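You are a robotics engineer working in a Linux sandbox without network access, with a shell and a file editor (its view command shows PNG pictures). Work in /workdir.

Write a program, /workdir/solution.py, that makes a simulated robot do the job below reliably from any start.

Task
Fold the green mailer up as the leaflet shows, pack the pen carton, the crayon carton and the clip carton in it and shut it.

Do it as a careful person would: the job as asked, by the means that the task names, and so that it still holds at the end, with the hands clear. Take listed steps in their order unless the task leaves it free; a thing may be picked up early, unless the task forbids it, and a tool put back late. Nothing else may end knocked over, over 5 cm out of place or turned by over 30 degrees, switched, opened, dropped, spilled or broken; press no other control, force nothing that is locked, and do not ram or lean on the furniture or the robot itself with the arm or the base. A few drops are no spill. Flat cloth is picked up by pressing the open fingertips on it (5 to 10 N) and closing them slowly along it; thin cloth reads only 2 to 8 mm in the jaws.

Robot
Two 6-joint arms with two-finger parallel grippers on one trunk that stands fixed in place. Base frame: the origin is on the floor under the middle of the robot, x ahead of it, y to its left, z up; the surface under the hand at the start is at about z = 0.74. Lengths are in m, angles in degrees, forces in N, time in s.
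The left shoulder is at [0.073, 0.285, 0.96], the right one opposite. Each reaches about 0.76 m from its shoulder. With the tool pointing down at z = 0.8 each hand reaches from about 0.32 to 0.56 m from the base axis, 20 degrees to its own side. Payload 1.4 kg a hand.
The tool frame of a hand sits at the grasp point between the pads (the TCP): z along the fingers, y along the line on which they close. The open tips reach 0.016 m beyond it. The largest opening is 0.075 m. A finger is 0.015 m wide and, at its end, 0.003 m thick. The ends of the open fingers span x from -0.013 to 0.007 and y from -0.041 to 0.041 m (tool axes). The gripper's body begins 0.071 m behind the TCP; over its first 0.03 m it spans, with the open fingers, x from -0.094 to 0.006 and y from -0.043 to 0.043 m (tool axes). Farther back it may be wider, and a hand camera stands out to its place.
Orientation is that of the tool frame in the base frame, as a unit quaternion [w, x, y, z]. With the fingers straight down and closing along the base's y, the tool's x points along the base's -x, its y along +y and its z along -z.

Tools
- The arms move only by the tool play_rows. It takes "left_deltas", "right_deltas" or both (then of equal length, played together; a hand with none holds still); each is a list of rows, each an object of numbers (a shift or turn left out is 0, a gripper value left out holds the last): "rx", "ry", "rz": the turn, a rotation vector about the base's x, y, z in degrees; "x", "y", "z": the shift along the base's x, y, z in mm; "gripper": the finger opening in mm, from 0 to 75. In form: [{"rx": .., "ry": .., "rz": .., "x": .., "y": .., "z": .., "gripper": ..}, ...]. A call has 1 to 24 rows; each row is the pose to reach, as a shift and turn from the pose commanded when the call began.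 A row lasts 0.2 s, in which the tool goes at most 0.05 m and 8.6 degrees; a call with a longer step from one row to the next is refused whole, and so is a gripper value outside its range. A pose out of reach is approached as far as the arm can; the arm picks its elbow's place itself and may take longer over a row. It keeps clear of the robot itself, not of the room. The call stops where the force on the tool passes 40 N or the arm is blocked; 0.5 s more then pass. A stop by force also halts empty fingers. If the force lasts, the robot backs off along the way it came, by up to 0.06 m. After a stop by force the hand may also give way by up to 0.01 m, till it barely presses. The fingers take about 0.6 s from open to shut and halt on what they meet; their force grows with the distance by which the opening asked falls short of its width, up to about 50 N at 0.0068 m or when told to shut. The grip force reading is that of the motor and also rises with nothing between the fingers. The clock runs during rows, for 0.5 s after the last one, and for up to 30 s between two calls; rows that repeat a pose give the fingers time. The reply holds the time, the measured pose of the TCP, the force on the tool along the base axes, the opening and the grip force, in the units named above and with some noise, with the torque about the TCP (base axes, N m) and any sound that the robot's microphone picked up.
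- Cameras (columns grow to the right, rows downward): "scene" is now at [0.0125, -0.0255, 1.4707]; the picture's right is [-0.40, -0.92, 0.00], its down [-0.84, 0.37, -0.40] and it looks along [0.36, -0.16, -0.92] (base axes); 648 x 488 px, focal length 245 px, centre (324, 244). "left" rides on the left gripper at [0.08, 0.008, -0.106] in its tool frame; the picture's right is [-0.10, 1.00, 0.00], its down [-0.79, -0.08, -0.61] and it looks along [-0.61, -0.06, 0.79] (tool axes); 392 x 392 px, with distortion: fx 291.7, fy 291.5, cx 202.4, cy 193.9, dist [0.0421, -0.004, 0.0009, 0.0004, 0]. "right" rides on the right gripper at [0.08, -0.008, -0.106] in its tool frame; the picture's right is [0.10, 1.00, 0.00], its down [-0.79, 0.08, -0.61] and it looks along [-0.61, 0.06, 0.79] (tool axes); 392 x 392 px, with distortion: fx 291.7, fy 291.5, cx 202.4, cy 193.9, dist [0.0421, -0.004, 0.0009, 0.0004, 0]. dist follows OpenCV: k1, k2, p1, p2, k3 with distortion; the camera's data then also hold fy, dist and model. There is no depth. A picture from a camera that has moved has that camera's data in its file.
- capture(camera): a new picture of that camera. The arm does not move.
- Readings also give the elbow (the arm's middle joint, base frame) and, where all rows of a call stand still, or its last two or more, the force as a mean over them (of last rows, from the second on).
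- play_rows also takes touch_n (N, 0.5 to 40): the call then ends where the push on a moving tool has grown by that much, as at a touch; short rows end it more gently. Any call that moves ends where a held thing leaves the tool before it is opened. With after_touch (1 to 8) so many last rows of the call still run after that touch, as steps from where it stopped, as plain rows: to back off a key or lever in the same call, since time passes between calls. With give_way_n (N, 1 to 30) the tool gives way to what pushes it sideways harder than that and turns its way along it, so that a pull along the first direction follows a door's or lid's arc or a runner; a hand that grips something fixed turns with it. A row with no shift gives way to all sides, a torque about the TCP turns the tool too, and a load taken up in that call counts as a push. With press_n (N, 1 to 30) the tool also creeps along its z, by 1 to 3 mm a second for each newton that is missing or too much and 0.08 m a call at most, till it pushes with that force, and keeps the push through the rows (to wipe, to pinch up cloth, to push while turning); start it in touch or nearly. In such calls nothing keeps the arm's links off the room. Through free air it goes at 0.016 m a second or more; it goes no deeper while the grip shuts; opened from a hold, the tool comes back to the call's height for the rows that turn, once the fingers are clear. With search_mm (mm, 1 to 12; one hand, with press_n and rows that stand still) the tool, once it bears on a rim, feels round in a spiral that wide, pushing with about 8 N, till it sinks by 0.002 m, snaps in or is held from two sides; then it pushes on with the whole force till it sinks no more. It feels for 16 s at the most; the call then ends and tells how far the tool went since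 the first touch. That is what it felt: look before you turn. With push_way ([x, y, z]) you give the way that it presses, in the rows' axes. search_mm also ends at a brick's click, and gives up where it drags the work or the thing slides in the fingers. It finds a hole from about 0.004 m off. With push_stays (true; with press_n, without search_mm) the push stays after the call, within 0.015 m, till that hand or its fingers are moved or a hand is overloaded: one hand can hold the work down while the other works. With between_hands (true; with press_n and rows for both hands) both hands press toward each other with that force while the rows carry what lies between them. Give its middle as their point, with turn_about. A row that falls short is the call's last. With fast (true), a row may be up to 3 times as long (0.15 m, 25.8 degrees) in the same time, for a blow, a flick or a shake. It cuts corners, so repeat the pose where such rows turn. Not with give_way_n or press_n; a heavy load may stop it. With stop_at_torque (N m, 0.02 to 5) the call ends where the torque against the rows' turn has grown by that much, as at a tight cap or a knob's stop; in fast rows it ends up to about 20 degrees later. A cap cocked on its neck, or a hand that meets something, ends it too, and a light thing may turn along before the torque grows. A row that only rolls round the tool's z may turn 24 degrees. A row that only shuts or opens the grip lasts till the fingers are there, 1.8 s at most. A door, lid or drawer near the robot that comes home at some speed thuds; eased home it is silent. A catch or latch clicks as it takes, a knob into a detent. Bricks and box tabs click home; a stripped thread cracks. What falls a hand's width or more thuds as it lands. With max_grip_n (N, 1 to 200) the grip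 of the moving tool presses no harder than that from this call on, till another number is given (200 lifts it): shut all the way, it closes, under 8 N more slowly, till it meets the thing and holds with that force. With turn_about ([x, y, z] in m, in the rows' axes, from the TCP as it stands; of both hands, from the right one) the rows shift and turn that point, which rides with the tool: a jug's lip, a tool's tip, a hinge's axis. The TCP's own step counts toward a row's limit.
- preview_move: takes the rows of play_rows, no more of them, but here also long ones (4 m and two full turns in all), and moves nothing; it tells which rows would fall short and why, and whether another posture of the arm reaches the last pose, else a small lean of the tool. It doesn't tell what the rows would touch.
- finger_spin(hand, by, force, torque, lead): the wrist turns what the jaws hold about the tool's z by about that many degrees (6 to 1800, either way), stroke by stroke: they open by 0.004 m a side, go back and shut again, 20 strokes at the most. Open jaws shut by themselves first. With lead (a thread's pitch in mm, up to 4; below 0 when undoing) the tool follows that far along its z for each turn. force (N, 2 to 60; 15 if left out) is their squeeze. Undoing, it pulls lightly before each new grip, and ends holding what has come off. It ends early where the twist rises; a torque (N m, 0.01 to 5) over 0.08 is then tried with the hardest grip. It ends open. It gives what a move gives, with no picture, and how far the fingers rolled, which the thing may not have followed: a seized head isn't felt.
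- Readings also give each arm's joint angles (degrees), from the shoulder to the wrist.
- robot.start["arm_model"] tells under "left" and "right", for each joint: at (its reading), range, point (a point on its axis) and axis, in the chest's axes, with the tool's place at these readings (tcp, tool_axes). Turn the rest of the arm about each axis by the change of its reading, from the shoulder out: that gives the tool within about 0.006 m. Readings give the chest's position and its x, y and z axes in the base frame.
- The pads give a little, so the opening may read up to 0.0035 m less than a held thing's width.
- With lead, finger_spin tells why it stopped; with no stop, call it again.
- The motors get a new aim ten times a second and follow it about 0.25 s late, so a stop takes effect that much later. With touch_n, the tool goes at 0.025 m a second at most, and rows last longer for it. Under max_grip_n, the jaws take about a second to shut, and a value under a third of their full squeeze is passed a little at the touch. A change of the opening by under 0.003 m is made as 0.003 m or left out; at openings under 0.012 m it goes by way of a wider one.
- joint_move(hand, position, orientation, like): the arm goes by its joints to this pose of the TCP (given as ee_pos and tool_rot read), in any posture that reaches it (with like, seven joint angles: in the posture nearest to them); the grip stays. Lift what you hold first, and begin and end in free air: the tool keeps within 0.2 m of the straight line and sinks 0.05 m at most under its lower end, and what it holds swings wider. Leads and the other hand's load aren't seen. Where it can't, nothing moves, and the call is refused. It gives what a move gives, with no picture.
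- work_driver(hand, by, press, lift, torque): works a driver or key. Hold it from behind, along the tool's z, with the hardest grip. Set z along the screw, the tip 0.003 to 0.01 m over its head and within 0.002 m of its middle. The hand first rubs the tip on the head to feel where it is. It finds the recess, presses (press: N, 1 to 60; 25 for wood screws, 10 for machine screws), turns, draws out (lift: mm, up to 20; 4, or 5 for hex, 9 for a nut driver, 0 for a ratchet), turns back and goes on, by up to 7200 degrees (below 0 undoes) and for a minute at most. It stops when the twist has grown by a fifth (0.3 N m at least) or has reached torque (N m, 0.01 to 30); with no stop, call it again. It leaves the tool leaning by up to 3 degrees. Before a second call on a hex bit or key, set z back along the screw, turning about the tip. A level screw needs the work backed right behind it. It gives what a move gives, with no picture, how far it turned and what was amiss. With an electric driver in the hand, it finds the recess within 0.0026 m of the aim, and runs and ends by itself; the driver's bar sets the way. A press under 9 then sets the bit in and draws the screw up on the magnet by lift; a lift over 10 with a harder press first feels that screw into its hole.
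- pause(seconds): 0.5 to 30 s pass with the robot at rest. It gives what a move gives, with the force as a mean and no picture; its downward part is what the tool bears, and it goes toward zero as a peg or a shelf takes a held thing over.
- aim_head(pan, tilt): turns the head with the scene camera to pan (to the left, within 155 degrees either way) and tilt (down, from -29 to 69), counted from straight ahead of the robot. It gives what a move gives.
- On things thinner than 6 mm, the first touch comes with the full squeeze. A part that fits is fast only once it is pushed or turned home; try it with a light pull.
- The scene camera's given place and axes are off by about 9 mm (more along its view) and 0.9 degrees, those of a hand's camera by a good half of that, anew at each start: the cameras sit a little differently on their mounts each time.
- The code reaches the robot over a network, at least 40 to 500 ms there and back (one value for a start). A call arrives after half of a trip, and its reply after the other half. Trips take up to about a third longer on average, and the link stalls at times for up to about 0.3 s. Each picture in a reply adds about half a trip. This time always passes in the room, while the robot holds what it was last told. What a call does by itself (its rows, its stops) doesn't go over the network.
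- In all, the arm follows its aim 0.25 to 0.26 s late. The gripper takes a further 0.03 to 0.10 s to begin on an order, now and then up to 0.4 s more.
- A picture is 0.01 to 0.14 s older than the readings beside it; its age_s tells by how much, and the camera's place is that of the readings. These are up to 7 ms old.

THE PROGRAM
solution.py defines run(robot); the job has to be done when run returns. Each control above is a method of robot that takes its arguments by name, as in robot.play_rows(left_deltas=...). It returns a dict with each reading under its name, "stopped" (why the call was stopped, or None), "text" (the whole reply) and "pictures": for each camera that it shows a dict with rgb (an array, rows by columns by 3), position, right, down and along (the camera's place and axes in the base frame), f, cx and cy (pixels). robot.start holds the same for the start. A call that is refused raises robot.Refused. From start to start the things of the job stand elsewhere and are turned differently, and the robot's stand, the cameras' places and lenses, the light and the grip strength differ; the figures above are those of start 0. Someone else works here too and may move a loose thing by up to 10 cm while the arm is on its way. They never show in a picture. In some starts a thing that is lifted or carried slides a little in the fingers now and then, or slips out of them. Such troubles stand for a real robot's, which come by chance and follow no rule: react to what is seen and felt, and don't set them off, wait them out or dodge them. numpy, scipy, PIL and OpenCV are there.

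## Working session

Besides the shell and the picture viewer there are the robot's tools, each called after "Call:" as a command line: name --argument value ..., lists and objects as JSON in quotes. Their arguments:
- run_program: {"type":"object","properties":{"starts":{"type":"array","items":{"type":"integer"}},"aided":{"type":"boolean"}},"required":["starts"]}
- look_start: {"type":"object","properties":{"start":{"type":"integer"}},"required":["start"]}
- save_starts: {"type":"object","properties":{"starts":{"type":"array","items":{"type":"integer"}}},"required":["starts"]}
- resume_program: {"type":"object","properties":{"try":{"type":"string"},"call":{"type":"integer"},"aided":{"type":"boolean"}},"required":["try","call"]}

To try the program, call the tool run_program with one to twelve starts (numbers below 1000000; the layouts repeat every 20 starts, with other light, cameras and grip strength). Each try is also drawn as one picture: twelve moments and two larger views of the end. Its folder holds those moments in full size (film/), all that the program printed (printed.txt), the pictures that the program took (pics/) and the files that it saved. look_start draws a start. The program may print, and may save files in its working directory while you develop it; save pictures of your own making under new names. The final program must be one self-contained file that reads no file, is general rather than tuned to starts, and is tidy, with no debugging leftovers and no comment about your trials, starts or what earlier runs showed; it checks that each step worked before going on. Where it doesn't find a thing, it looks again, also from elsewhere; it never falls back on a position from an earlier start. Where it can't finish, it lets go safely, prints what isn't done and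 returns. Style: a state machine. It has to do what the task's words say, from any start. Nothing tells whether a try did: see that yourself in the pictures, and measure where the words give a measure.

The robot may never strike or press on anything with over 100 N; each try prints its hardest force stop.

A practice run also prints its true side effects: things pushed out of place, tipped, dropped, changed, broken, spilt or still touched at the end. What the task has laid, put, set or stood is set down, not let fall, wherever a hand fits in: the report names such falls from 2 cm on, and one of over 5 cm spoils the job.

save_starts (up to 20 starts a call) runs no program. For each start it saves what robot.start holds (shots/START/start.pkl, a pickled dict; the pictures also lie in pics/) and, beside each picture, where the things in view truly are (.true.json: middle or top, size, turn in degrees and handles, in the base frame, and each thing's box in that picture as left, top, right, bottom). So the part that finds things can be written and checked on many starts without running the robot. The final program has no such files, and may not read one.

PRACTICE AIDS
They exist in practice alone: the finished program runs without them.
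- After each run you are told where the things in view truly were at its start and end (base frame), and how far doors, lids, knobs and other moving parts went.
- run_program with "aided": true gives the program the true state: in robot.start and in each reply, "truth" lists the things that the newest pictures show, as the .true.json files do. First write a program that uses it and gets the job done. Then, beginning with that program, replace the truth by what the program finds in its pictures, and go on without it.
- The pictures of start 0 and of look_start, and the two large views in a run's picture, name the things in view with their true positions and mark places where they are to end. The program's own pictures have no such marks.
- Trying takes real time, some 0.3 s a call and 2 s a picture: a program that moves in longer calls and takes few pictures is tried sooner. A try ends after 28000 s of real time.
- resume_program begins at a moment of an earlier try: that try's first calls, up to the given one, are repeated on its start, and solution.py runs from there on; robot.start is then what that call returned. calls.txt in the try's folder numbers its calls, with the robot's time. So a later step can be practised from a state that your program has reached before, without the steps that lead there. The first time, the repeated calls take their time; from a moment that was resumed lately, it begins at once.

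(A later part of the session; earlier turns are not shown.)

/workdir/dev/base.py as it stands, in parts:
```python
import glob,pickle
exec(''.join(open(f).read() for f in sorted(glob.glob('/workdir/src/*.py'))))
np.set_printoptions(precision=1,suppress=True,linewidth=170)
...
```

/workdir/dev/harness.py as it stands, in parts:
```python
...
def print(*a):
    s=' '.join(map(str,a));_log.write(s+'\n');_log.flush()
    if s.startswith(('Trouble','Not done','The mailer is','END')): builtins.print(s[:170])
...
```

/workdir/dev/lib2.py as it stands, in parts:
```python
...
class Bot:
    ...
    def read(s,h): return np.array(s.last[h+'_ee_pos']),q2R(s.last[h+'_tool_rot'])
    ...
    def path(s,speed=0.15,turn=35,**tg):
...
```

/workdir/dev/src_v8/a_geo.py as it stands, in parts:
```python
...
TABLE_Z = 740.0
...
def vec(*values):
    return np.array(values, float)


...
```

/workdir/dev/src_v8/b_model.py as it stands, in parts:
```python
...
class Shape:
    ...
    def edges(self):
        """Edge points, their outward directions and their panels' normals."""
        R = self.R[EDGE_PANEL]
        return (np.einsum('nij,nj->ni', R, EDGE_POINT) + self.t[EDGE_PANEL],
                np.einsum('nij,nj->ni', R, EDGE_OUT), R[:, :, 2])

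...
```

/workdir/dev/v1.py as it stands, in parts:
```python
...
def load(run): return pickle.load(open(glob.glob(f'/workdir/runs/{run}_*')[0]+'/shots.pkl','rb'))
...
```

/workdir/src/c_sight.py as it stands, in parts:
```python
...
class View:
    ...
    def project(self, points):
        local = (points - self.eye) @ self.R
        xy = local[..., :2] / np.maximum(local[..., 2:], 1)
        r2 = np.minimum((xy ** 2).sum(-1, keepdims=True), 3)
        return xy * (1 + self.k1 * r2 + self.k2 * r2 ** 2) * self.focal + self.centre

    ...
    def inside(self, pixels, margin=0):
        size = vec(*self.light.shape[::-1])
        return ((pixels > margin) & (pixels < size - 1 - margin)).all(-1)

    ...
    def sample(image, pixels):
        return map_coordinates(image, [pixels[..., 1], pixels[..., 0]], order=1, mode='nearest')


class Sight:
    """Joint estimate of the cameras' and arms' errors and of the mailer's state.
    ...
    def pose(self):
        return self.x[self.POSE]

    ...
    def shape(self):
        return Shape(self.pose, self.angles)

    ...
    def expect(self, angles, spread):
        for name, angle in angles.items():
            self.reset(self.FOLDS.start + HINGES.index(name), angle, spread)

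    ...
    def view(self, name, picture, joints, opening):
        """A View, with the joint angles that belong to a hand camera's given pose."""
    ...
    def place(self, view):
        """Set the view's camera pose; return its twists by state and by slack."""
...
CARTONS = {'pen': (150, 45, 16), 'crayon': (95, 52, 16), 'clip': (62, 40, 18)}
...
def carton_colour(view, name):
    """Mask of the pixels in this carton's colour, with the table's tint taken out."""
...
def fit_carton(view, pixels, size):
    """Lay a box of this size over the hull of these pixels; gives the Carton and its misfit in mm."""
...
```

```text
truly, at the start (base frame, m): green mailer middle [0.273, 0.012, 0.741], turned -108.0 degrees; pen carton middle [0.46, 0.256, 0.748], turned -74.0 degrees; green mailer inside top [0.277, 0.01, 0.743], turned -108.0 degrees; crayon carton middle [0.335, 0.34, 0.748], turned -90.0 degrees; clip carton middle [0.322, -0.337, 0.749], turned -96.0 degrees; green mailer right back ear middle [0.322, -0.136, 0.741], turned to 0.0 degrees (shut 90.0, open 0.0); green mailer right outer wall middle [0.23, -0.122, 0.741], turned to -0.0 degrees (shut 90.0, open 0.0); green mailer back wall middle [0.362, -0.017, 0.741], turned to -0.0 degrees (shut 90.0, open 0.0); green mailer right lid wing middle [0.412, -0.159, 0.741], turned to 0.0 degrees (shut 90.0, open 0.0); green mailer right wall top middle [0.218, -0.16, 0.741], turned to 0.0 degrees (shut 90.0, open 0.0); green mailer left outer wall middle [0.317, 0.145, 0.741], turned to -0.0 degrees (shut 90.0, open 0.0); green mailer left wall top middle [0.329, 0.183, 0.741], turned to 0.0 degrees (shut 90.0, open 0.0); green mailer right inner wall middle [0.206, -0.197, 0.741], turned to 0.0 degrees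 (shut 90.0, open 0.0); green mailer lid middle [0.449, -0.045, 0.741], turned to -0.0 degrees (shut 90.0, open 0.0); green mailer left front ear middle [0.225, 0.159, 0.741], turned to -0.0 degrees (shut 90.0, open 0.0); green mailer left inner wall middle [0.341, 0.22, 0.741], turned to 0.0 degrees (shut 90.0, open 0.0)
truly, at the end (base frame, m): green mailer middle [0.381, -0.034, 0.741], turned -83.0 degrees; green mailer left wall top middle [0.369, 0.065, 0.815], turned to 87.4 degrees (shut 90.0, open 0.0); green mailer right wall top middle [0.394, -0.134, 0.815], turned to 87.1 degrees (shut 90.0, open 0.0); green mailer left outer wall middle [0.368, 0.068, 0.778], turned to 89.6 degrees (shut 90.0, open 0.0); green mailer right outer wall middle [0.394, -0.137, 0.778], turned to 89.6 degrees (shut 90.0, open 0.0); green mailer left inner wall middle [0.369, 0.061, 0.779], turned to 92.0 degrees (shut 90.0, open 0.0); green mailer right lid wing middle [0.395, -0.125, 0.785], turned to 89.9 degrees (shut 90.0, open 0.0); green mailer right inner wall middle [0.393, -0.13, 0.779], turned to 92.3 degrees (shut 90.0, open 0.0); sealed card mailer middle [0.537, -0.406, 0.744], turned -95.0 degrees; green mailer lid middle [0.382, -0.034, 0.812], turned to 91.4 degrees (shut 90.0, open 0.0); green mailer front wall middle [0.325, -0.041, 0.778], turned to 89.3 degrees (shut 90.0, open 0.0); green mailer back wall middle [0.437, -0.027, 0.778], turned to 91.0 degrees (shut 90.0, open 0.0); yellow t-shirt middle [0.428, 0.629, 0.772], its own corners (two of the hem, then the upper outer ends) [[0.349, 0.625, 0.741], [0.421, 0.633, 0.741], [0.477, 0.531, 0.741], [0.373, 0.706, 0.741]], the middle of its top edge [0.512, 0.607, 0.745], 21% lying open
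truly, parts that move: green mailer right back ear turns from 90 (shut) to 0 (open) degrees: 0 at the start, -1.8 to 172 on the way, 89.5 at the end; green mailer right outer wall turns from 90 (shut) to 0 (open) degrees: -0 at the start, -0 to 90.7 on the way, 89.6 at the end; green mailer back wall turns from 90 (shut) to 0 (open) degrees: -0 at the start, -0.3 to 135.5 on the way, 91 at the end; green mailer right lid wing turns from 90 (shut) to 0 (open) degrees: 0 at the start, 0 to 163.6 on the way, 89.9 at the end; green mailer right wall top turns from 90 (shut) to 0 (open) degrees: 0 at the start, 0 to 98.7 on the way, 87.1 at the end; green mailer left outer wall turns from 90 (shut) to 0 (open) degrees: -0 at the start, -0.6 to 90.5 on the way, 89.6 at the end; green mailer left wall top turns from 90 (shut) to 0 (open) degrees: 0 at the start, 0 to 98.4 on the way, 87.4 at the end; green mailer right inner wall turns from 90 (shut) to 0 (open) degrees: 0 at the start, 0 to 111.3 on the way, 92.3 at the end
The mailer is folded, packed and shut.
END 551 bw=91 fw=89 lfe=90 liw=92 llw=89 low=90 lwt=87 lid=91 rfe=90 riw=92 rlw=90 row=90 rwt=87 tf=88 @381,-34,7

start 1017: the program ran to its end; ended at 705 s after 476 calls; force stops 0; side effects: none; picture: runs/104_start1017/film.png
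truly, at the start (base frame, m): green mailer middle [0.393, -0.078, 0.741], turned -90.0 degrees; pen carton middle [0.544, 0.161, 0.748], turned -101.0 degrees; green mailer inside top [0.397, -0.078, 0.743], turned -90.0 degrees; crayon carton middle [0.435, 0.24, 0.748], turned -90.0 degrees; clip carton middle [0.405, -0.431, 0.749], turned -60.0 degrees; green mailer right front ear middle [0.302, -0.203, 0.741], turned to -0.0 degrees (shut 90.0, open 0.0); green mailer front wall middle [0.3, -0.078, 0.741], turned to 0.0 degrees (shut 90.0, open 0.0); green mailer right outer wall middle [0.393, -0.218, 0.741], turned to -0.0 degrees (shut 90.0, open 0.0); green mailer right wall top middle [0.394, -0.258, 0.741], turned to 0.0 degrees (shut 90.0, open 0.0); green mailer right inner wall middle [0.394, -0.297, 0.741], turned to 0.0 degrees (shut 90.0, open 0.0); green mailer right back ear middle [0.485, -0.202, 0.741], turned to 0.0 degrees (shut 90.0, open 0.0); green mailer left front ear middle [0.3, 0.047, 0.741], turned to -0.0 degrees (shut 90.0, open 0.0); green mailer back wall middle [0.486, -0.077, 0.741], turned to -0.0 degrees (shut 90.0, open 0.0); yellow t-shirt middle [0.528, 0.529, 0.772], its own corners (two of the hem, then the upper outer ends) [[0.449, 0.525, 0.741], [0.521, 0.533, 0.741], [0.577, 0.431, 0.741], [0.473, 0.606, 0.741]], the middle of its top edge [0.612, 0.507, 0.745], 21% lying open; green mailer left outer wall middle [0.392, 0.062, 0.741], turned to -0.0 degrees (shut 90.0, open 0.0); green mailer left wall top middle [0.392, 0.102, 0.741], turned to 0.0 degrees (shut 90.0, open 0.0)
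truly, at the end (base frame, m): green mailer middle [0.37, -0.083, 0.741], turned -92.0 degrees; pen carton middle [0.542, 0.166, 0.748], turned -104.0 degrees; green mailer inside top [0.374, -0.083, 0.743], turned -92.0 degrees; crayon carton middle [0.448, 0.286, 0.748], turned -89.0 degrees; clip carton middle [0.405, -0.431, 0.749], turned -60.0 degrees; green mailer left lid wing middle [0.442, 0.034, 0.868], turned to 0.9 degrees (shut 90.0, open 0.0); green mailer tuck flap middle [0.456, -0.086, 0.954], turned to -0.9 degrees (shut 90.0, open 0.0); green mailer left wall top middle [0.373, 0.017, 0.815], turned to 87.9 degrees (shut 90.0, open 0.0); green mailer left back ear middle [0.405, 0.016, 0.777], turned to 89.5 degrees (shut 90.0, open 0.0); green mailer lid middle [0.438, -0.085, 0.868], turned to -10.3 degrees (shut 90.0, open 0.0); green mailer left outer wall middle [0.373, 0.021, 0.778], turned to 89.6 degrees (shut 90.0, open 0.0); green mailer left inner wall middle [0.373, 0.013, 0.779], turned to 91.5 degrees (shut 90.0, open 0.0); green mailer right lid wing middle [0.427, -0.203, 0.869], turned to 14.2 degrees (shut 90.0, open 0.0); green mailer right wall top middle [0.366, -0.183, 0.815], turned to 88.9 degrees (shut 90.0, open 0.0); green mailer right outer wall middle [0.366, -0.186, 0.778], turned to 89.6 degrees (shut 90.0, open 0.0); green mailer right inner wall middle [0.367, -0.179, 0.779], turned to 90.6 degrees (shut 90.0, open 0.0)
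truly, parts that move: green mailer right front ear turns from 90 (shut) to 0 (open) degrees: -0 at the start, -53.3 to 172 on the way, 89.5 at the end; green mailer front wall turns from 90 (shut) to 0 (open) degrees: 0 at the start, 0 to 153.9 on the way, 89 at the end; green mailer right outer wall turns from 90 (shut) to 0 (open) degrees: -0 at the start, -0 to 90.7 on the way, 89.6 at the end; green mailer right wall top turns from 90 (shut) to 0 (open) degrees: 0 at the start, 0 to 98.5 on the way, 88.9 at the end; green mailer right inner wall turns from 90 (shut) to 0 (open) degrees: 0 at the start, 0 to 107.8 on the way, 90.6 at the end; green mailer right back ear turns from 90 (shut) to 0 (open) degrees: 0 at the start, -1.3 to 172 on the way, 89.5 at the end; green mailer left front ear turns from 90 (shut) to 0 (open) degrees: -0 at the start, -53.3 to 172 on the way, 89.5 at the end; green mailer back wall turns from 90 (shut) to 0 (open) degrees: -0 at the start, -0.3 to 135.1 on the way, 89.1 at the end
Not done: the pen carton is not packed; the crayon carton is not packed; the clip carton is not packed; the lid is not shut.
END 476

start 1018: the program ran to its end; ended at 452 s after 327 calls; force stops 0; side effects: none; picture: runs/104_start1018/film.png
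truly, at the start (base frame, m): green mailer middle [0.39, -0.095, 0.741], turned -96.0 degrees; pen carton middle [0.6, 0.179, 0.748], turned -52.0 degrees; green mailer inside top [0.394, -0.095, 0.743], turned -96.0 degrees; crayon carton middle [0.48, 0.226, 0.748], turned -89.0 degrees; clip carton middle [0.448, -0.433, 0.749], turned -82.0 degrees; green mailer right outer wall middle [0.377, -0.234, 0.741], turned to -0.0 degrees (shut 90.0, open 0.0); green mailer right front ear middle [0.287, -0.211, 0.741], turned to -0.0 degrees (shut 90.0, open 0.0); green mailer right wall top middle [0.373, -0.274, 0.741], turned to 0.0 degrees (shut 90.0, open 0.0); green mailer right inner wall middle [0.369, -0.313, 0.741], turned to 0.0 degrees (shut 90.0, open 0.0); green mailer front wall middle [0.298, -0.086, 0.741], turned to -0.0 degrees (shut 90.0, open 0.0); green mailer right back ear middle [0.469, -0.228, 0.741], turned to 0.0 degrees (shut 90.0, open 0.0); green mailer back wall middle [0.483, -0.104, 0.741], turned to -0.0 degrees (shut 90.0, open 0.0); yellow t-shirt middle [0.578, 0.529, 0.772], its own corners (two of the hem, then the upper outer ends) [[0.499, 0.525, 0.741], [0.571, 0.533, 0.741], [0.627, 0.431, 0.741], [0.523, 0.606, 0.741]], the middle of its top edge [0.662, 0.507, 0.745], 21% lying open; green mailer right lid wing middle [0.562, -0.231, 0.741], turned to 0.0 degrees (shut 90.0, open 0.0); green mailer left front ear middle [0.311, 0.038, 0.741], turned to -0.0 degrees (shut 90.0, open 0.0); green mailer lid middle [0.574, -0.113, 0.741], turned to -0.0 degrees (shut 90.0, open 0.0)
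truly, at the end (base frame, m): green mailer middle [0.282, 0.135, 0.124], turned -46.0 degrees; pen carton middle [0.6, 0.179, 0.748], turned -52.0 degrees; green mailer inside top [0.284, 0.137, 0.127], turned -46.0 degrees; crayon carton middle [0.48, 0.226, 0.748], turned -89.0 degrees; clip carton middle [0.448, -0.433, 0.749], turned -82.0 degrees; yellow t-shirt middle [0.578, 0.529, 0.772], its own corners (two of the hem, then the upper outer ends) [[0.499, 0.525, 0.741], [0.571, 0.533, 0.741], [0.627, 0.431, 0.741], [0.523, 0.606, 0.741]], the middle of its top edge [0.662, 0.507, 0.745], 21% lying open; sealed card mailer middle [0.634, -0.501, 0.744], turned -99.0 degrees
truly, parts that move: green mailer right outer wall turns from 90 (shut) to 0 (open) degrees: -0 at the start, -0.4 to 0.7 on the way, 0.2 at the end; green mailer right front ear turns from 90 (shut) to 0 (open) degrees: -0 at the start, -0 to 0.4 on the way, 0.4 at the end; green mailer right wall top turns from 90 (shut) to 0 (open) degrees: 0 at the start, -0.1 to 0.2 on the way, 0.2 at the end; green mailer right inner wall turns from 90 (shut) to 0 (open) degrees: 0 at the start, 0 to 0.1 on the way, 0.1 at the end; green mailer front wall turns from 90 (shut) to 0 (open) degrees: -0 at the start, -28.5 to -0 on the way, -26.9 at the end; green mailer right back ear turns from 90 (shut) to 0 (open) degrees: 0 at the start, 0 to 0.5 on the way, 0.4 at the end; green mailer back wall turns from 90 (shut) to 0 (open) degrees: -0 at the start, -8.4 to 11.6 on the way, -6 at the end; green mailer right lid wing turns from 90 (shut) to 0 (open) degrees: 0 at the start, 0 to 47.7 on the way, 20.7 at the end
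Trouble in "crease walls": the mailer is not where the hand holds it
Trouble in "crease walls": the mailer is not where the hand holds it
Trouble in "crease walls": the mailer cannot be made out
Trouble in "recover": the mailer cannot be made out
Trouble in "recover": the mailer cannot be made out
END of patience
END 327  @282,135,44 tilt26

start 1019: the program ran to its end; ended at 898 s after 618 calls; force stops 0; side effects: none; picture: runs/104_start1019/film.png
truly, at the start (base frame, m): green mailer middle [0.271, -0.072, 0.741], turned -96.0 degrees; pen carton middle [0.46, 0.132, 0.748], turned -116.0 degrees; green mailer inside top [0.275, -0.073, 0.743], turned -96.0 degrees; crayon carton middle [0.335, 0.24, 0.748], turned -90.0 degrees; clip carton middle [0.324, -0.437, 0.749], turned -90.0 degrees; green mailer left wall top middle [0.288, 0.107, 0.741], turned to 0.0 degrees (shut 90.0, open 0.0); green mailer left outer wall middle [0.284, 0.067, 0.741], turned to -0.0 degrees (shut 90.0, open 0.0); green mailer left inner wall middle [0.292, 0.146, 0.741], turned to 0.0 degrees (shut 90.0, open 0.0); green mailer left back ear middle [0.374, 0.043, 0.741], turned to 0.0 degrees (shut 90.0, open 0.0); green mailer left front ear middle [0.192, 0.061, 0.741], turned to -0.0 degrees (shut 90.0, open 0.0); green mailer right outer wall middle [0.257, -0.212, 0.741], turned to -0.0 degrees (shut 90.0, open 0.0); green mailer right back ear middle [0.35, -0.206, 0.741], turned to 0.0 degrees (shut 90.0, open 0.0); green mailer right wall top middle [0.253, -0.251, 0.741], turned to 0.0 degrees (shut 90.0, open 0.0); green mailer back wall middle [0.363, -0.082, 0.741], turned to -0.0 degrees (shut 90.0, open 0.0); green mailer left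 lid wing middle [0.465, 0.028, 0.741], turned to 0.0 degrees (shut 90.0, open 0.0); green mailer right front ear middle [0.167, -0.188, 0.741], turned to -0.0 degrees (shut 90.0, open 0.0)
truly, at the end (base frame, m): green mailer middle [0.372, -0.027, 0.741], turned -81.0 degrees; green mailer right wall top middle [0.388, -0.126, 0.815], turned to 87.5 degrees (shut 90.0, open 0.0); green mailer left wall top middle [0.357, 0.072, 0.815], turned to 88.7 degrees (shut 90.0, open 0.0); green mailer right outer wall middle [0.388, -0.129, 0.778], turned to 89.6 degrees (shut 90.0, open 0.0); green mailer left outer wall middle [0.356, 0.076, 0.778], turned to 89.6 degrees (shut 90.0, open 0.0); green mailer right lid wing middle [0.388, -0.117, 0.785], turned to 89.8 degrees (shut 90.0, open 0.0); green mailer right inner wall middle [0.387, -0.122, 0.779], turned to 91.9 degrees (shut 90.0, open 0.0); green mailer left lid wing middle [0.36, 0.065, 0.785], turned to 90.1 degrees (shut 90.0, open 0.0); green mailer left inner wall middle [0.357, 0.069, 0.779], turned to 90.8 degrees (shut 90.0, open 0.0); green mailer lid middle [0.372, -0.027, 0.812], turned to 91.4 degrees (shut 90.0, open 0.0); green mailer front wall middle [0.316, -0.035, 0.778], turned to 89.3 degrees (shut 90.0, open 0.0); green mailer back wall middle [0.427, -0.018, 0.778], turned to 91.0 degrees (shut 90.0, open 0.0); sealed card mailer middle [0.502, -0.51, 0.744], turned -88.0 degrees; yellow t-shirt middle [0.428, 0.529, 0.772], its own corners (two of the hem, then the upper outer ends) [[0.349, 0.525, 0.741], [0.421, 0.533, 0.741], [0.477, 0.431, 0.741], [0.373, 0.606, 0.741]], the middle of its top edge [0.512, 0.507, 0.745], 21% lying open
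truly, parts that move: green mailer left wall top turns from 90 (shut) to 0 (open) degrees: 0 at the start, -0.1 to 98.9 on the way, 88.7 at the end; green mailer left outer wall turns from 90 (shut) to 0 (open) degrees: -0 at the start, -0.1 to 90.5 on the way, 89.6 at the end; green mailer left inner wall turns from 90 (shut) to 0 (open) degrees: 0 at the start, -0.1 to 98 on the way, 90.8 at the end; green mailer left back ear turns from 90 (shut) to 0 (open) degrees: 0 at the start, -3.4 to 172 on the way, 89.5 at the end; green mailer left front ear turns from 90 (shut) to 0 (open) degrees: -0 at the start, -66.3 to 172 on the way, 89.5 at the end; green mailer right outer wall turns from 90 (shut) to 0 (open) degrees: -0 at the start, -0 to 90.6 on the way, 89.6 at the end; green mailer right back ear turns from 90 (shut) to 0 (open) degrees: 0 at the start, -1.1 to 172 on the way, 89.5 at the end; green mailer right wall top turns from 90 (shut) to 0 (open) degrees: 0 at the start, 0 to 98.3 on the way, 87.5 at the end
Trouble in "left side": the left outer wall stands at only 0 degrees
Trouble in "pack": what was held has left the fingers
The mailer is folded, packed and shut.
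END 618 bw=91 fw=89 lfe=90 liw=91 llw=90 low=90 lwt=89 lid=91 rfe=90 riw=92 rlw=90 row=90 rwt=88 tf=88 @372,-27,9

start 1001: the program ran to its end; ended at 868 s after 566 calls; force stops 0; side effects: none; picture: runs/104_start1001/film.png
truly, at the start (base frame, m): green mailer middle [0.28, -0.107, 0.741], turned -89.0 degrees; pen carton middle [0.502, 0.19, 0.748], turned -73.0 degrees; green mailer inside top [0.284, -0.107, 0.743], turned -89.0 degrees; crayon carton middle [0.33, 0.23, 0.748], turned -109.0 degrees; clip carton middle [0.299, -0.44, 0.749], turned -89.0 degrees; green mailer left inner wall middle [0.274, 0.112, 0.741], turned to 0.0 degrees (shut 90.0, open 0.0); green mailer left wall top middle [0.275, 0.073, 0.741], turned to 0.0 degrees (shut 90.0, open 0.0); green mailer left outer wall middle [0.276, 0.033, 0.741], turned to -0.0 degrees (shut 90.0, open 0.0); green mailer right outer wall middle [0.283, -0.247, 0.741], turned to -0.0 degrees (shut 90.0, open 0.0); green mailer right wall top middle [0.284, -0.287, 0.741], turned to 0.0 degrees (shut 90.0, open 0.0); green mailer right back ear middle [0.375, -0.23, 0.741], turned to 0.0 degrees (shut 90.0, open 0.0); green mailer right inner wall middle [0.285, -0.326, 0.741], turned to 0.0 degrees (shut 90.0, open 0.0); green mailer left front ear middle [0.185, 0.016, 0.741], turned to -0.0 degrees (shut 90.0, open 0.0); green mailer left back ear middle [0.368, 0.021, 0.741], turned to 0.0 degrees (shut 90.0, open 0.0); green mailer right front ear middle [0.191, -0.234, 0.741], turned to -0.0 degrees (shut 90.0, open 0.0); green mailer back wall middle [0.373, -0.104, 0.741], turned to -0.0 degrees (shut 90.0, open 0.0)
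truly, at the end (base frame, m): green mailer middle [0.392, -0.028, 0.741], turned -83.0 degrees; green mailer left wall top middle [0.379, 0.071, 0.815], turned to 86.4 degrees (shut 90.0, open 0.0); green mailer right wall top middle [0.404, -0.128, 0.815], turned to 89.7 degrees (shut 90.0, open 0.0); green mailer left outer wall middle [0.379, 0.074, 0.778], turned to 89.6 degrees (shut 90.0, open 0.0); green mailer right outer wall middle [0.405, -0.131, 0.778], turned to 89.6 degrees (shut 90.0, open 0.0); green mailer left inner wall middle [0.379, 0.067, 0.779], turned to 93.0 degrees (shut 90.0, open 0.0); green mailer right inner wall middle [0.404, -0.124, 0.779], turned to 89.7 degrees (shut 90.0, open 0.0); green mailer right lid wing middle [0.405, -0.119, 0.785], turned to 91.0 degrees (shut 90.0, open 0.0); green mailer lid middle [0.392, -0.028, 0.812], turned to 91.4 degrees (shut 90.0, open 0.0); green mailer front wall middle [0.335, -0.035, 0.778], turned to 89.3 degrees (shut 90.0, open 0.0); sealed card mailer middle [0.479, -0.499, 0.744], turned -97.0 degrees; green mailer back wall middle [0.447, -0.021, 0.778], turned to 91.0 degrees (shut 90.0, open 0.0); yellow t-shirt middle [0.428, 0.529, 0.772], its own corners (two of the hem, then the upper outer ends) [[0.349, 0.525, 0.741], [0.421, 0.533, 0.741], [0.477, 0.431, 0.741], [0.373, 0.606, 0.741]], the middle of its top edge [0.512, 0.507, 0.745], 21% lying open
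truly, parts that move: green mailer left inner wall turns from 90 (shut) to 0 (open) degrees: 0 at the start, -0.1 to 109.4 on the way, 93 at the end; green mailer left wall top turns from 90 (shut) to 0 (open) degrees: 0 at the start, -0.1 to 98.8 on the way, 86.4 at the end; green mailer left outer wall turns from 90 (shut) to 0 (open) degrees: -0 at the start, -0 to 90.5 on the way, 89.6 at the end; green mailer right outer wall turns from 90 (shut) to 0 (open) degrees: -0 at the start, -0.2 to 90.7 on the way, 89.6 at the end; green mailer right wall top turns from 90 (shut) to 0 (open) degrees: 0 at the start, 0 to 98.8 on the way, 89.7 at the end; green mailer right back ear turns from 90 (shut) to 0 (open) degrees: 0 at the start, -1.3 to 172 on the way, 89.5 at the end; green mailer right inner wall turns from 90 (shut) to 0 (open) degrees: 0 at the start, 0 to 98.6 on the way, 89.7 at the end; green mailer left front ear turns from 90 (shut) to 0 (open) degrees: -0 at the start, -50.5 to 172 on the way, 89.5 at the end
The mailer is folded, packed and shut.
END 566 bw=91 fw=89 lfe=90 liw=93 llw=91 low=90 lwt=86 lid=91 rfe=90 riw=90 rlw=91 row=90 rwt=90 tf=88 @392,-28,7
```

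```bash
cd /workdir; head -60 runs/104_start1018/log.txt | cut -c1-220
```

```text
## survey 0
shares [100. 100. 100.  99.  88.  73.  92.] [ 2.9 -1.3  1.7 -3.4  2.4  1.6 -2.4  0.3  0.3  3.8 -1.6 -1.2]
  L inspect  @380,-105,-8 d-10,-10,-2 0.80
## crease walls 29
  L approach  @380,-105,-8 d-10,-10,-2 0.79
  L inspect  @365,-51,-4 d-8,-10,-3 0.77
  L approach  @365,-51,-4 d-8,-10,-3 0.78
  L hold  @369,-53,-4 d-9,-10,-3 0.72
    held at [-3.3 -0.6  2.8]
  L free_wing  @372,-54,-4 d-7,-10,-3 0.76
    landed  @380,-44,-2 | r [ 193 -161    0] F [ 1  1 -5] g60
    slid  @380,-44,-2 | r [ 193 -150    0] F [ 0  3 -3] g60
    engaged  @380,-44,-2 | r [ 193 -147    0] F [ 1  7 -4] g60
    peeled rlw=48 @381,-44,-1 | r [ 195 -128   47] F [ 0  6 -2] g60
  L free_wing rlw=20 @374,-55,-3 d-7,-11,-2 0.74
    under rlw=28 @381,-44,-1 | r [ 172 -106    4] F [1 2 0] g19
  L hold  @370,-52,-3 d-7,-10,-2 0.75
    held at [3.1 1.6 2.3]
    up bw=3 rlw=23 @314,-28,1 tilt57 | r [ 27 -98 213] F [0 0 0] g19
  L hold bw=11 fw=-9~10 lid=5 rlw=35 @333,-40,-2 d-9,-10,-2 0.52
    held at [38.3 -9.   3.3]
Trouble in "crease walls": the mailer is not where the hand holds it
   at ['state_crease_walls', 'lift_back', 'hold']
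    bw=11 fw=-9 lid=5 rlw=35 @342,-30,0
## recover 97
  L state_recover fw=-9~-1 rlw=20~29 @336,-40,-2 d-6,-9,-2 0.63
  L inspect  @336,-41,-2 d-6,-10,-2 0.73
## crease walls 123
  L approach  @337,-40,-2 d-5,-9,-2 0.55
  L inspect  @339,-40,-2 d-5,-10,-2 0.74
  L approach  @340,-40,-2 d-4,-10,-2 0.60
  L inspect  @340,-40,-2 d-5,-10,-2 0.74
  L approach bw=0 lid=0 @340,-40,-2 d-5,-10,-2 0.68
  L hold  @341,-41,-2 d-5,-11,-2 0.63
    held at [-3.5 -0.1  1.5]
  L free_wing  @342,-41,-2 d-5,-10,-2 0.70
    under rlw=28 @348,-31,0 | r [ 170 -106    5] F [1 2 0] g19
  L hold bw=-6~1 fw=-27~-8 rlw=19~26 @343,-36,-4 d1,-7,-3 0.58 tilt8
    held at [-18.1  17.5 -31.9]
Trouble in "crease walls": the mailer is not where the hand holds it
   at ['state_crease_walls', 'crease_front', 'hold']
    bw=-7 fw=-28 lid=-3 rlw=19 @340,-28,-1 tilt8
## recover 180
  L state_recover rlw=15 @356,-39,-8 d-4,-11,-2 0.63 tilt1
  L inspect  @356,-39,-8 d-4,-11,-2 0.65 tilt1
## crease walls 202
  L approach fw=-10 @356,-39,-8 d-4,-11,-2 0.52 tilt1
  L inspect  @354,-36,-2 d-5,-11,-2 0.74 tilt1
  L approach bw=1 @354,-36,-2 d-5,-11,-2 0.72 tilt1
  L hold  @355,-37,-3 d-5,-12,-3 0.66 tilt1
    held at [-2.2  0.1  1.7]
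  L free_wing  @357,-38,-2 d-5,-11,-2 0.73 tilt1
    under rlw=25 @363,-27,0 tilt1 | r [ 170 -107    3] F [ 0  2 -1] g21
  L hold bw=-6~2 fw=-27~-8 rlw=19 @349,-34,-5 d3,-8,-3 0.48 tilt8
    held at [ -3.1  -0.2 -16.8]
  !! 245 {'heard': 'thud'}
    up  @295,150,57 tilt49 | r [ 26 -99 213] F [ 0  1 -1] g21
  L hold  @349,-34,-5 d66,-169,-49 0.00 tilt26
    held at [-0.8  3.3  0.1]
    up  @283,135,44 tilt26 | r [   7 -100  105] F [0 0 0] g21
```

```bash
cd /workdir; grep -n -A14 "## pack" runs/104_start1017/log.txt | head -40 | cut -c1-200; echo; grep -n -B22 -A8 "Trouble in" runs/104_start1013/log.txt | cut -c1-200
```

```text
137:## pack 351
138-  L seek tf=-1 @362,-76,-1 d-8,7,1 0.87
139-  carton pen [528.5 175.1 748. ] 79.21503889788615 [150.  45.  16.] False
140-  close None None
141:## pack 357
142-  L seek  @362,-76,-1 d-8,7,1 0.87
143-  carton pen [528.9 175.4 748. ] 79.43348397345304 [150.  45.  16.] False
144-  close None None
145:## pack 363
146-  L seek  @362,-76,-1 d-8,7,1 0.87
147-  carton pen [528.9 175.4 748. ] 79.39634938145403 [150.  45.  16.] False
148-  close None None
149:## pack 369
150-  L seek  @362,-76,-1 d-8,7,1 0.88
151-  carton pen [528.9 175.4 748. ] 79.43606550876476 [150.  45.  16.] False
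152-  close None None
153:## pack 375
154-  L seek  @362,-76,-1 d-8,7,1 0.88
155-  carton pen [529.3 175.7 748. ] 79.15650646344687 [150.  45.  16.] False
156-  close None None
157:## pack 381
158-  L seek  @362,-76,-1 d-8,7,1 0.87
159-  carton pen [528.9 175.4 748. ] 79.43777672707094 [150.  45.  16.] False
160-  close None None
161:## pack 387
162-  L seek  @362,-76,-1 d-8,7,1 0.88
163-  carton pen [529.  175.2 748. ] 79.36556758679386 [150.  45.  16.] False
164-  close None None
165:## pack 393
166-  L seek  @362,-76,-1 d-8,7,1 0.88
167-  carton pen [528.8 175.3 748. ] 79.40255509157717 [150.  45.  16.] False
168-  close None None
169:## pack 399
170-  L seek  @362,-76,-1 d-8,7,1 0.87
171-  carton pen [528.8 175.3 748. ] 79.44203613664155 [150.  45.  16.] False
172-  close None None
173:## pack 405
174-  L seek  @362,-76,-1 d-8,7,1 0.88
175-  carton pen [528.9 175.2 748. ] 79.36905998795288 [150.  45.  16.] False
176-  close None None

102-    rocked low=3 @396,13,1 tilt6 | r [ -10 -269   14] F [ 0  1 -1] g0
103-    under bw=81 riw=6 row=10 rwt=6 @399,16,1 tilt1 | r [  -3 -235   25] F [0 1 1] g0
104-    up row=90 @399,16,1 tilt1 | r [  -6 -102  107] F [ 1  2 -1] g25
105-  L look_at_side bw=89 lbe=172~176 @390,16,1 d-9,1,0 0.73
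106-  L fold_side lbe=172~177 riw=12 rwt=68 @390,16,1 d-9,1,0 0.76
107-    95 rwt=89 @399,15,1 | r [ -8 -51  73] F [ 0  0 -1] g59
108-    115 fw=86 riw=32 rwt=84 @399,15,1 | r [ -4 -44  56] F [ 0 -1 -2] g59
109-    140 rbe=94 rfe=94 riw=47 rwt=99 @399,15,1 | r [ -5 -60  29] F [-1 -1  0] g48
110-    160 riw=63 @399,14,1 | r [ -4 -74  17] F [ 2 -1 -5] g32
111-    172 riw=96 rwt=75 @400,14,1 | r [ -4 -85  16] F [ 3  0 -7] g19
112-    180 rbe=90 rfe=90 riw=102 rwt=78 @400,14,1 | r [ -3 -94  15] F [ 3  1 -5] g8
113-  !! 300 {'heard': 'click, click'}
114-    wiggled riw=94 rwt=86 @400,14,1 | r [ -4 -98  13] F [-1 -1 -5] g9
115-    seated riw=90 rwt=90 @400,14,1 | r [  19 -102   16] F [  4   0 -10] g16
116-  L state_right_side lbe=172~177 @390,15,1 d-9,2,0 0.90
117-  L state_right_side lbe=104 low=0 @391,14,1 d-9,1,-0 0.91
118-## left side 310
119-  L state_left_side  @383,-34,1 d-9,1,1 0.90
120-    rocked  @389,-39,1 tilt3 | l [-10 270  14] F [ 1 -1 -1] g0
121-    under liw=5 low=8 lwt=6 @391,-43,0 | l [ -2 234  26] F [ 0 -1  1] g0
122-    up low=89 @391,-43,0 | l [ -3 101 108] F [ 0 -2 -1] g24
123-  L look_at_side low=89~0 @383,-43,0 d-8,0,0 0.72
124:Trouble in "left side": the left outer wall stands at only 0 degrees
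125-   at ['state_left_side', 'look_at_side', 'require']
126-    lbe=104 lfe=95 liw=5 low=89 lwt=6 rbe=90 rfe=90 riw=91 row=90 rwt=90 @391,-43,0
127-## recover 325
128-  L state_recover liw=1~6 low=44~0 lwt=1~7 @383,-42,-0 d-8,1,-0 0.73
129-  L inspect liw=1~6 lwt=1~-3 @382,-41,0 d-9,2,0 0.82
130-## take rim 344
131-  L approach  @383,-42,0 d-8,1,0 0.91
132-## left side 348
```

```bash
cd /workdir; cat dev/pic.py; ls dev; python3 - <<'EOF'
import pickle
S=pickle.load(open('runs/104_start1018/shots.pkl','rb'))
print([(s['n'],s['name']) for s in S[:24]])
S=pickle.load(open('runs/104_start1017/shots.pkl','rb'))
print([(s['n'],s['name']) for s in S if 350<s['n']<364])
S=pickle.load(open('runs/104_start1013/shots.pkl','rb'))
print([(s['n'],s['name']) for s in S if 315<s['n']<345])
EOF
```

```text
import sys,glob,json,numpy as np
from PIL import Image,ImageDraw
# pic.py size run:name[,name..] ... : contact sheet of pictures by number, scene cropped about the mailer
S=int(sys.argv[1]);fs=[]
for a in sys.argv[2:]:
    r,ns=a.split(':');run=glob.glob(f'runs/{r}*')[0]
    for n in ns.split(','): fs+=glob.glob(f'{run}/pics/{int(n):03d}_*.png')
cols=min(len(fs),max(1,1800//S));ims=[]
for f in fs:
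    im=Image.open(f).convert('RGB')
    if im.width==im.height: im=im.rotate(180)
    else:
        c=json.load(open(f.replace('.png','.json')));X=np.array([0.37,-0.03,0.8])-c['position'];z=X@c['along']
        u=c['cx']+c['f']*(X@c['right'])/z;v=c['cy']+c['f']*(X@c['down'])/z;r=c['f']*0.36
        im=im.crop((int(u-r),int(v-r),int(u+r),int(v+r)))
    im=im.resize((S,S),Image.LANCZOS);ImageDraw.Draw(im).text((3,3),f.split('/')[1][-4:]+' '+f.split('/')[-1],fill=(255,0,0));ims.append(im)
W=Image.new('RGB',(cols*S,((len(ims)+cols-1)//cols)*S))
for j,im in enumerate(ims): W.paste(im,((j%cols)*S,(j//cols)*S))
W.save('v/a.png')
base.py
c1.py
c2.py
c3.py
c4.py
c5.py
calib0.pkl
calib0.py
chk.py
e1.py
e2.py
e3.py
e30.py
e31.py
e32.py
e4.py
e5.py
e6.py
e7.py
e8.py
ed.py
first_full.py
fitko.py
full.py
g1.py
geo.py
harness.py
k0.py
k1.py
k10.py
k11.py
k12.py
k13.py
k14.py
k15.py
k16.py
k17.py
k18.py
k19.py
k2.py
k3.py
k4.py
k5.py
k6.py
k7.py
k8.py
k9.py
kin.py
ko.npy
lib0.py
lib1.py
lib2.py
mk.py
mk2.py
model.py
o.sh
old_front.py
old_sides.py
p.sh
pic.py
rect.py
sheet.py
show.py
src_v1
src_v2
src_v3
src_v4
src_v5
src_v6
src_v7
src_v8
stages.py
stub.py
t.py
tab.py
tc.py
top.py
top2.py
true_poses.npy
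tw.py
v1.py
v2.py
v3.py
v4.py
v5.py
v6.py
viz.py
w1.py
w10.py
w2.py
w3.py
w3_latch.py
w4.py
w5.py
w6.py
w7.py
w8.py
w9.py
x1.py
x2.py
x3.py
x4.py
x5.py
y1.py
y2.py
y3.py
y4.py
y5.py
z1.py
z10.py
z11.py
z12.py
z13.py
z14.py
z15.py
z16.py
z17.py
z2.py
z3.py
z4.py
z5.py
z6.py
z7.py
z8.py
z9.py
[(3, 'scene'), (5, 'left'), (6, 'right'), (8, 'left'), (9, 'right'), (11, 'left'), (12, 'right'), (14, 'left'), (15, 'right'), (17, 'left'), (18, 'right'), (21, 'left'), (22, 'right'), (24, 'left'), (25, 'right'), (27, 'scene'), (28, 'left'), (29, 'right'), (31, 'scene'), (37, 'scene'), (38, 'left'), (39, 'right'), (41, 'scene'), (46, 'scene')]
[(351, 'right'), (353, 'scene'), (354, 'scene'), (357, 'left'), (359, 'scene'), (360, 'scene'), (363, 'left')]
[(316, 'scene'), (319, 'scene'), (321, 'scene'), (322, 'scene'), (323, 'scene'), (324, 'left'), (325, 'right'), (335, 'scene'), (336, 'left'), (337, 'right'), (338, 'scene'), (339, 'left'), (340, 'right'), (342, 'scene'), (343, 'left'), (344, 'right')]
```

```bash
cd /workdir; cat > dev/lib.py <<'EOF'
import glob,pickle,sys
exec(''.join(open(f).read() for f in sorted(glob.glob('/workdir/src/*.py'))))
np.set_printoptions(precision=1,suppress=True,linewidth=170)
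def shots(run): return pickle.load(open(glob.glob(f'/workdir/runs/{run}*')[0]+'/shots.pkl','rb'))
def sight_of(s):
    S=Sight.__new__(Sight);S.x,S.cov,S.mount=s['x'].copy(),s['cov'].copy(),s['mount'];return S
def view_of(S,s): return S.view(s['name'],s['pic'],s['joints'],s['grip'].get(s['name'],0))
def truth(s): return {t['name'].replace('green mailer ',''):t for t in s['truth'] or []}
def draw(S,v,size=450,crop=None,mask=True):
    S.place(v);im=np.clip(v.rgb,0,255).astype(np.uint8).copy()
    if mask: im[v.mask>0]=im[v.mask>0]*0.7+np.array([60,0,0])
    k=3;im=cv2.resize(im,None,fx=k,fy=k,interpolation=cv2.INTER_CUBIC)
    for p in v.project(S.shape().edges()[0]):
        if np.abs(p).max()<3000: cv2.circle(im,tuple(((p+0.5)*k).astype(int).tolist()),1,(255,0,255),-1)
    if v.name=='scene':
        c=(v.project(vec(S.pose[0]+40,S.pose[1],760))*k).astype(int);r=int(v.focal[0]*0.45*k)
        im=im[max(c[1]-r,0):c[1]+r,max(c[0]-r,0):c[0]+r]
    return cv2.resize(im,(size,size),interpolation=cv2.INTER_AREA)
def sheet(ims,cols=4,name='a'):
    h=ims[0].shape[0];w=ims[0].shape[1];W=np.zeros((-(-len(ims)//cols)*h,min(cols,len(ims))*w,3),np.uint8)
    for i,im in enumerate(ims): W[i//cols*h:i//cols*h+h,i%cols*w:i%cols*w+w]=im
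    cv2.imwrite(f'/workdir/v/{name}.png',W[...,::-1])
EOF
cat > /tmp/a.py <<'EOF'
exec(open('/workdir/dev/lib.py').read())
SS=shots('104_start1018');S=sight_of(SS[18])
sheet([draw(S,view_of(S,s),380) for s in SS[:18] if s['n'] in (3,5,6,17,18,21,22,24,25,27,28,29)],4)
EOF
python3 /tmp/a.py
```

```text
(no output)
```

View /workdir/v/a.png

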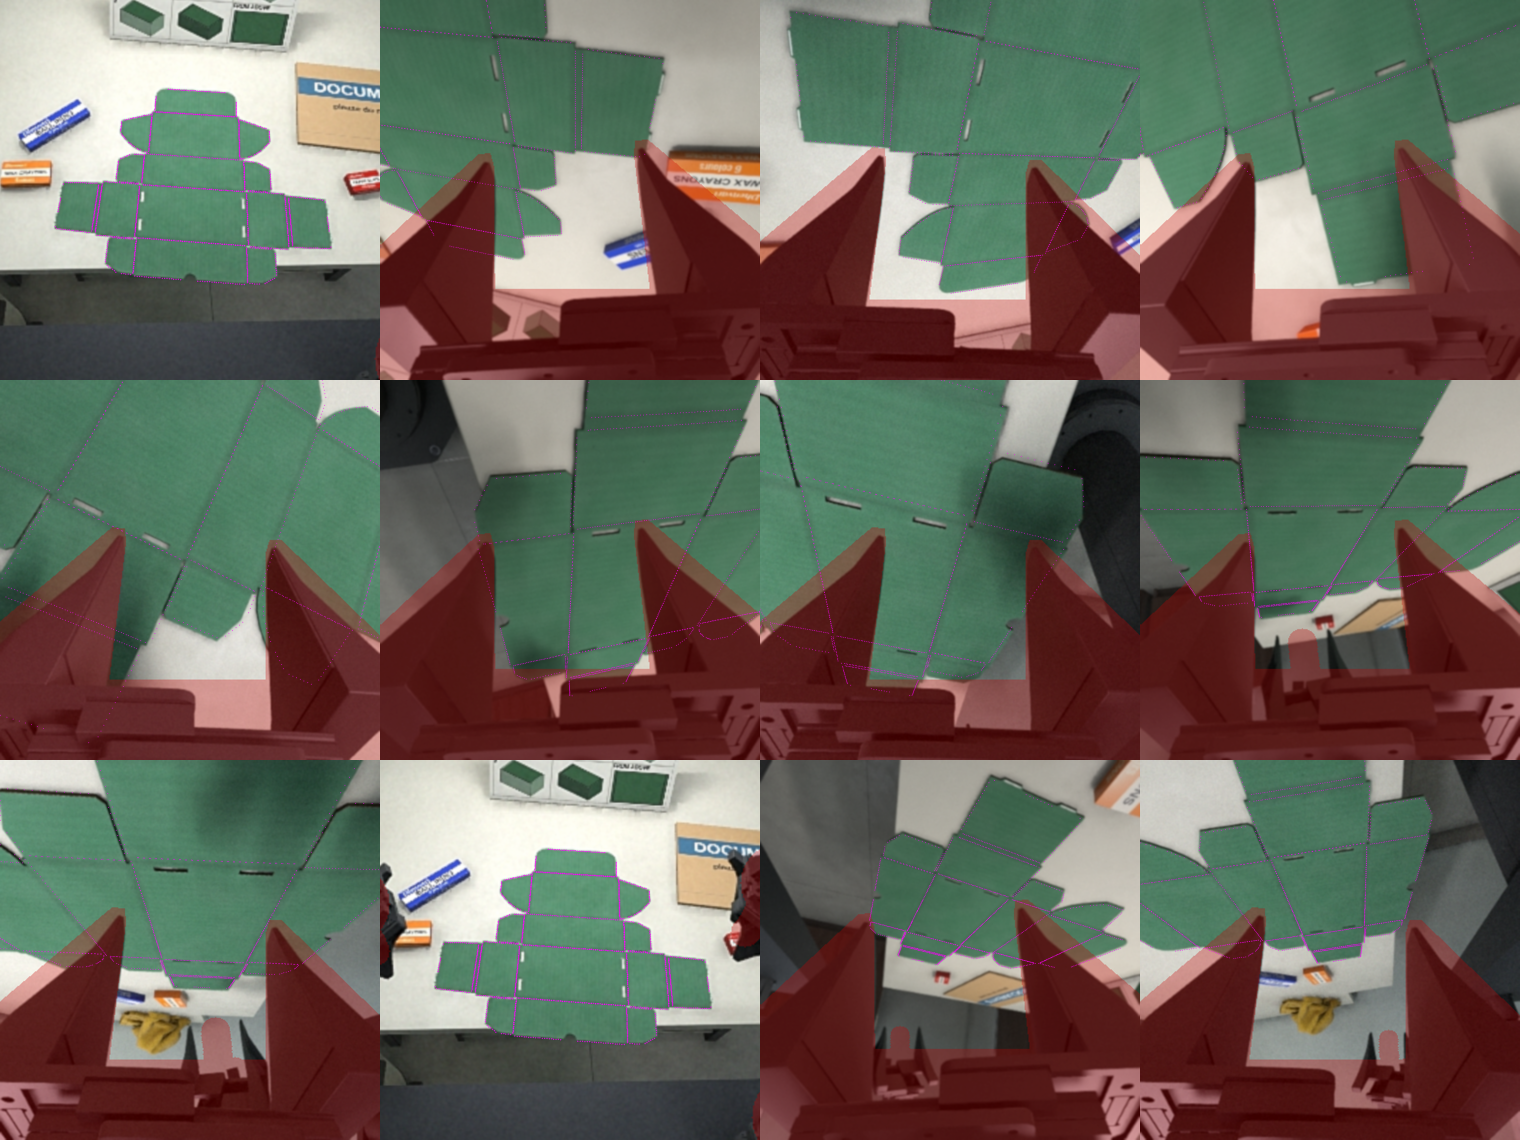

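```bash
cd /workdir; cat > /tmp/a.py <<'EOF'
exec(open('/workdir/dev/lib.py').read())
import os
def table_edge(view):
    xs, ys = np.meshgrid(np.arange(120, 420, 2.0), np.arange(-450, 451, 10.0), indexing='ij')
    pixels = view.project(np.stack([xs, ys, np.full_like(xs, TABLE_Z)], -1))
    light, green = view.sample(view.light, pixels), view.sample(view.green, pixels) > Sight.GREEN
    return light,green,view.sample(view.mask,pixels),view.inside(pixels)
ims=[];seen=set()
for d in sorted(glob.glob('runs/10[0-4]_*'),reverse=True):
    st=int(d.split('start')[1])
    if st%20 in seen or not os.path.exists(d+'/shots.pkl'): continue
    SS=pickle.load(open(d+'/shots.pkl','rb'))
    if SS[0]['n']!=3: continue
    seen.add(st%20)
    S=sight_of(SS[18]);v=view_of(S,SS[0]);l,g,m,i=table_edge(v)
    im=np.dstack([l,l,l]);im[g]=(0,120,0);im[m>0]=(120,0,0);im[~i]=(0,0,120)
    im=cv2.resize(np.uint8(np.clip(im,0,255))[::-1,::-1],(364,150));cv2.putText(im,str(st),(3,14),0,0.5,(255,0,0))
    ims.append((st%20,im))
    pickle.dump(SS[:19],open(f'/tmp/sv{st%20}.pkl','wb'))
sheet([i for _,i in sorted(ims,key=lambda a:a[0])],4);print(sorted(seen))
EOF
python3 /tmp/a.py; du -sh runs; df -h . | tail -1
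```

```text
[0, 1, 2, 3, 4, 5, 6, 7, 8, 9, 10, 11, 12, 13, 14, 15, 16, 17, 18, 19]
11G	runs
/dev/vda        252G   13G   69G  16% /
```

View /workdir/v/a.png

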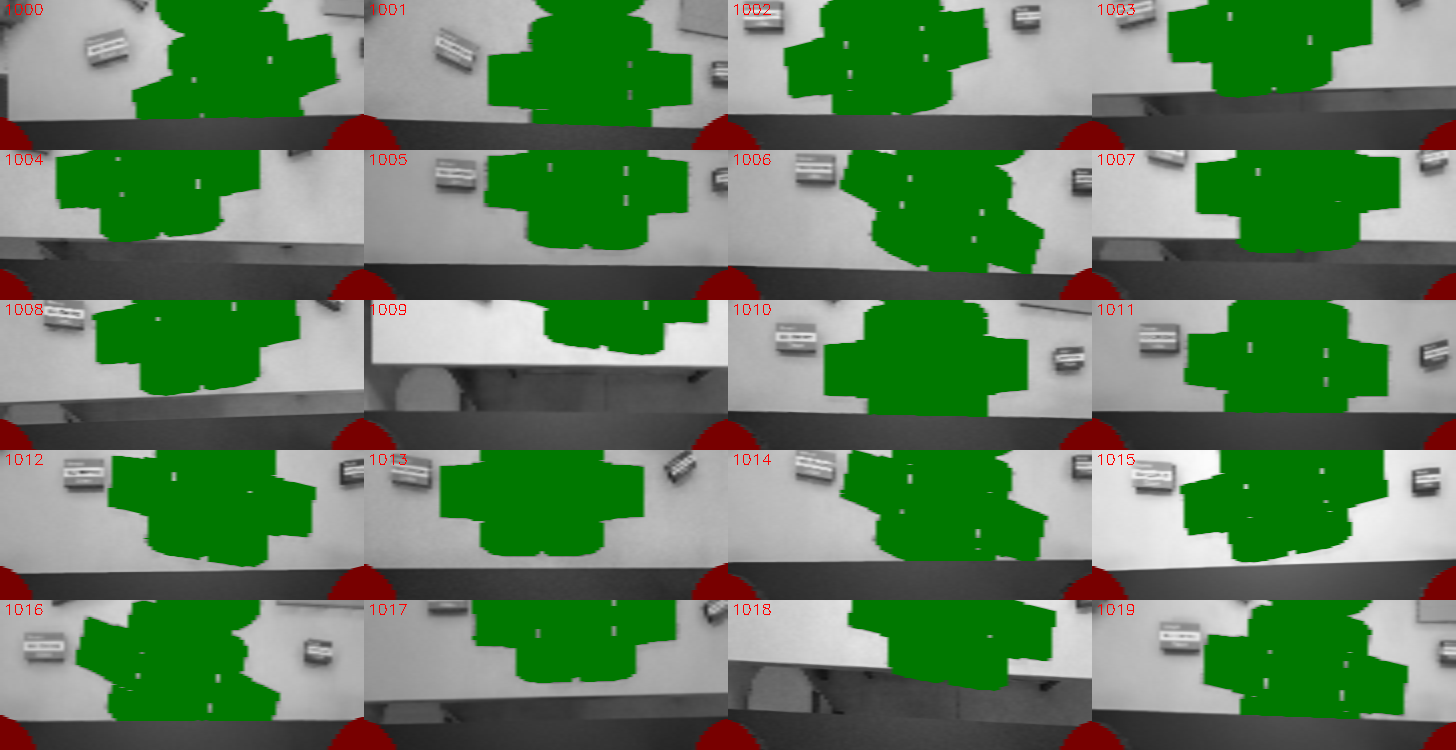

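```bash
cd /workdir; cat runs/10[234]_*/log.txt | grep "^  L " | awk '{s=($NF ~ /tilt/)?$(NF-1):$NF; if (s<0.62) print s,$2}' | sort -n | head -40 | tr '\n' ';'; cat > /tmp/a.py <<'EOF'
exec(open('/workdir/dev/lib.py').read())
SS=shots('104_start1017');s=[s for s in SS if s['n']==357][0];S=sight_of(s);v=view_of(S,s)
m=carton_colour(v,'pen');ims=[draw(S,v,500),cv2.resize(np.dstack([m*255]*3),(500,500))]
rows, cols = np.nonzero(m);print(len(rows))
pixels = np.c_[cols, rows].astype(float)
print(fit_carton(v,pixels,CARTONS['pen']))
SS=shots('104_start1013');s=[s for s in SS if s['n']==322][0];S=sight_of(s);v=view_of(S,s)
S.expect({'left outer wall':90,'left wall top':7,'left inner wall':6},5)
ims.append(draw(S,v,500))
sheet(ims,4)
EOF
python3 /tmp/a.py
```

```text
0.00 hold;0.00 inspect;0.00 inspect;0.00 inspect;0.00 inspect;0.00 inspect;0.00 inspect;0.00 lift_back;0.00 state_recover;0.00 state_recover;0.00 state_recover;0.00 state_recover;0.46 approach;0.46 flatten_front;0.48 hold;0.49 flatten_front;0.49 fold_side;0.50 flatten_front;0.50 push_round;0.51 fold_ear;0.52 approach;0.52 hold;0.52 state_right_side;0.53 flatten_front;0.53 look_at_side;0.54 flatten_front;0.54 look_at_side;0.54 state_ears;0.55 approach;0.55 approach;0.55 state_ears;0.56 state_ears;0.57 look_at_side;0.58 approach;0.58 approach;0.58 hold;0.58 push_round;0.58 push_round;0.58 state_recover;0.59 flatten_front;6888
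(None, inf)
```

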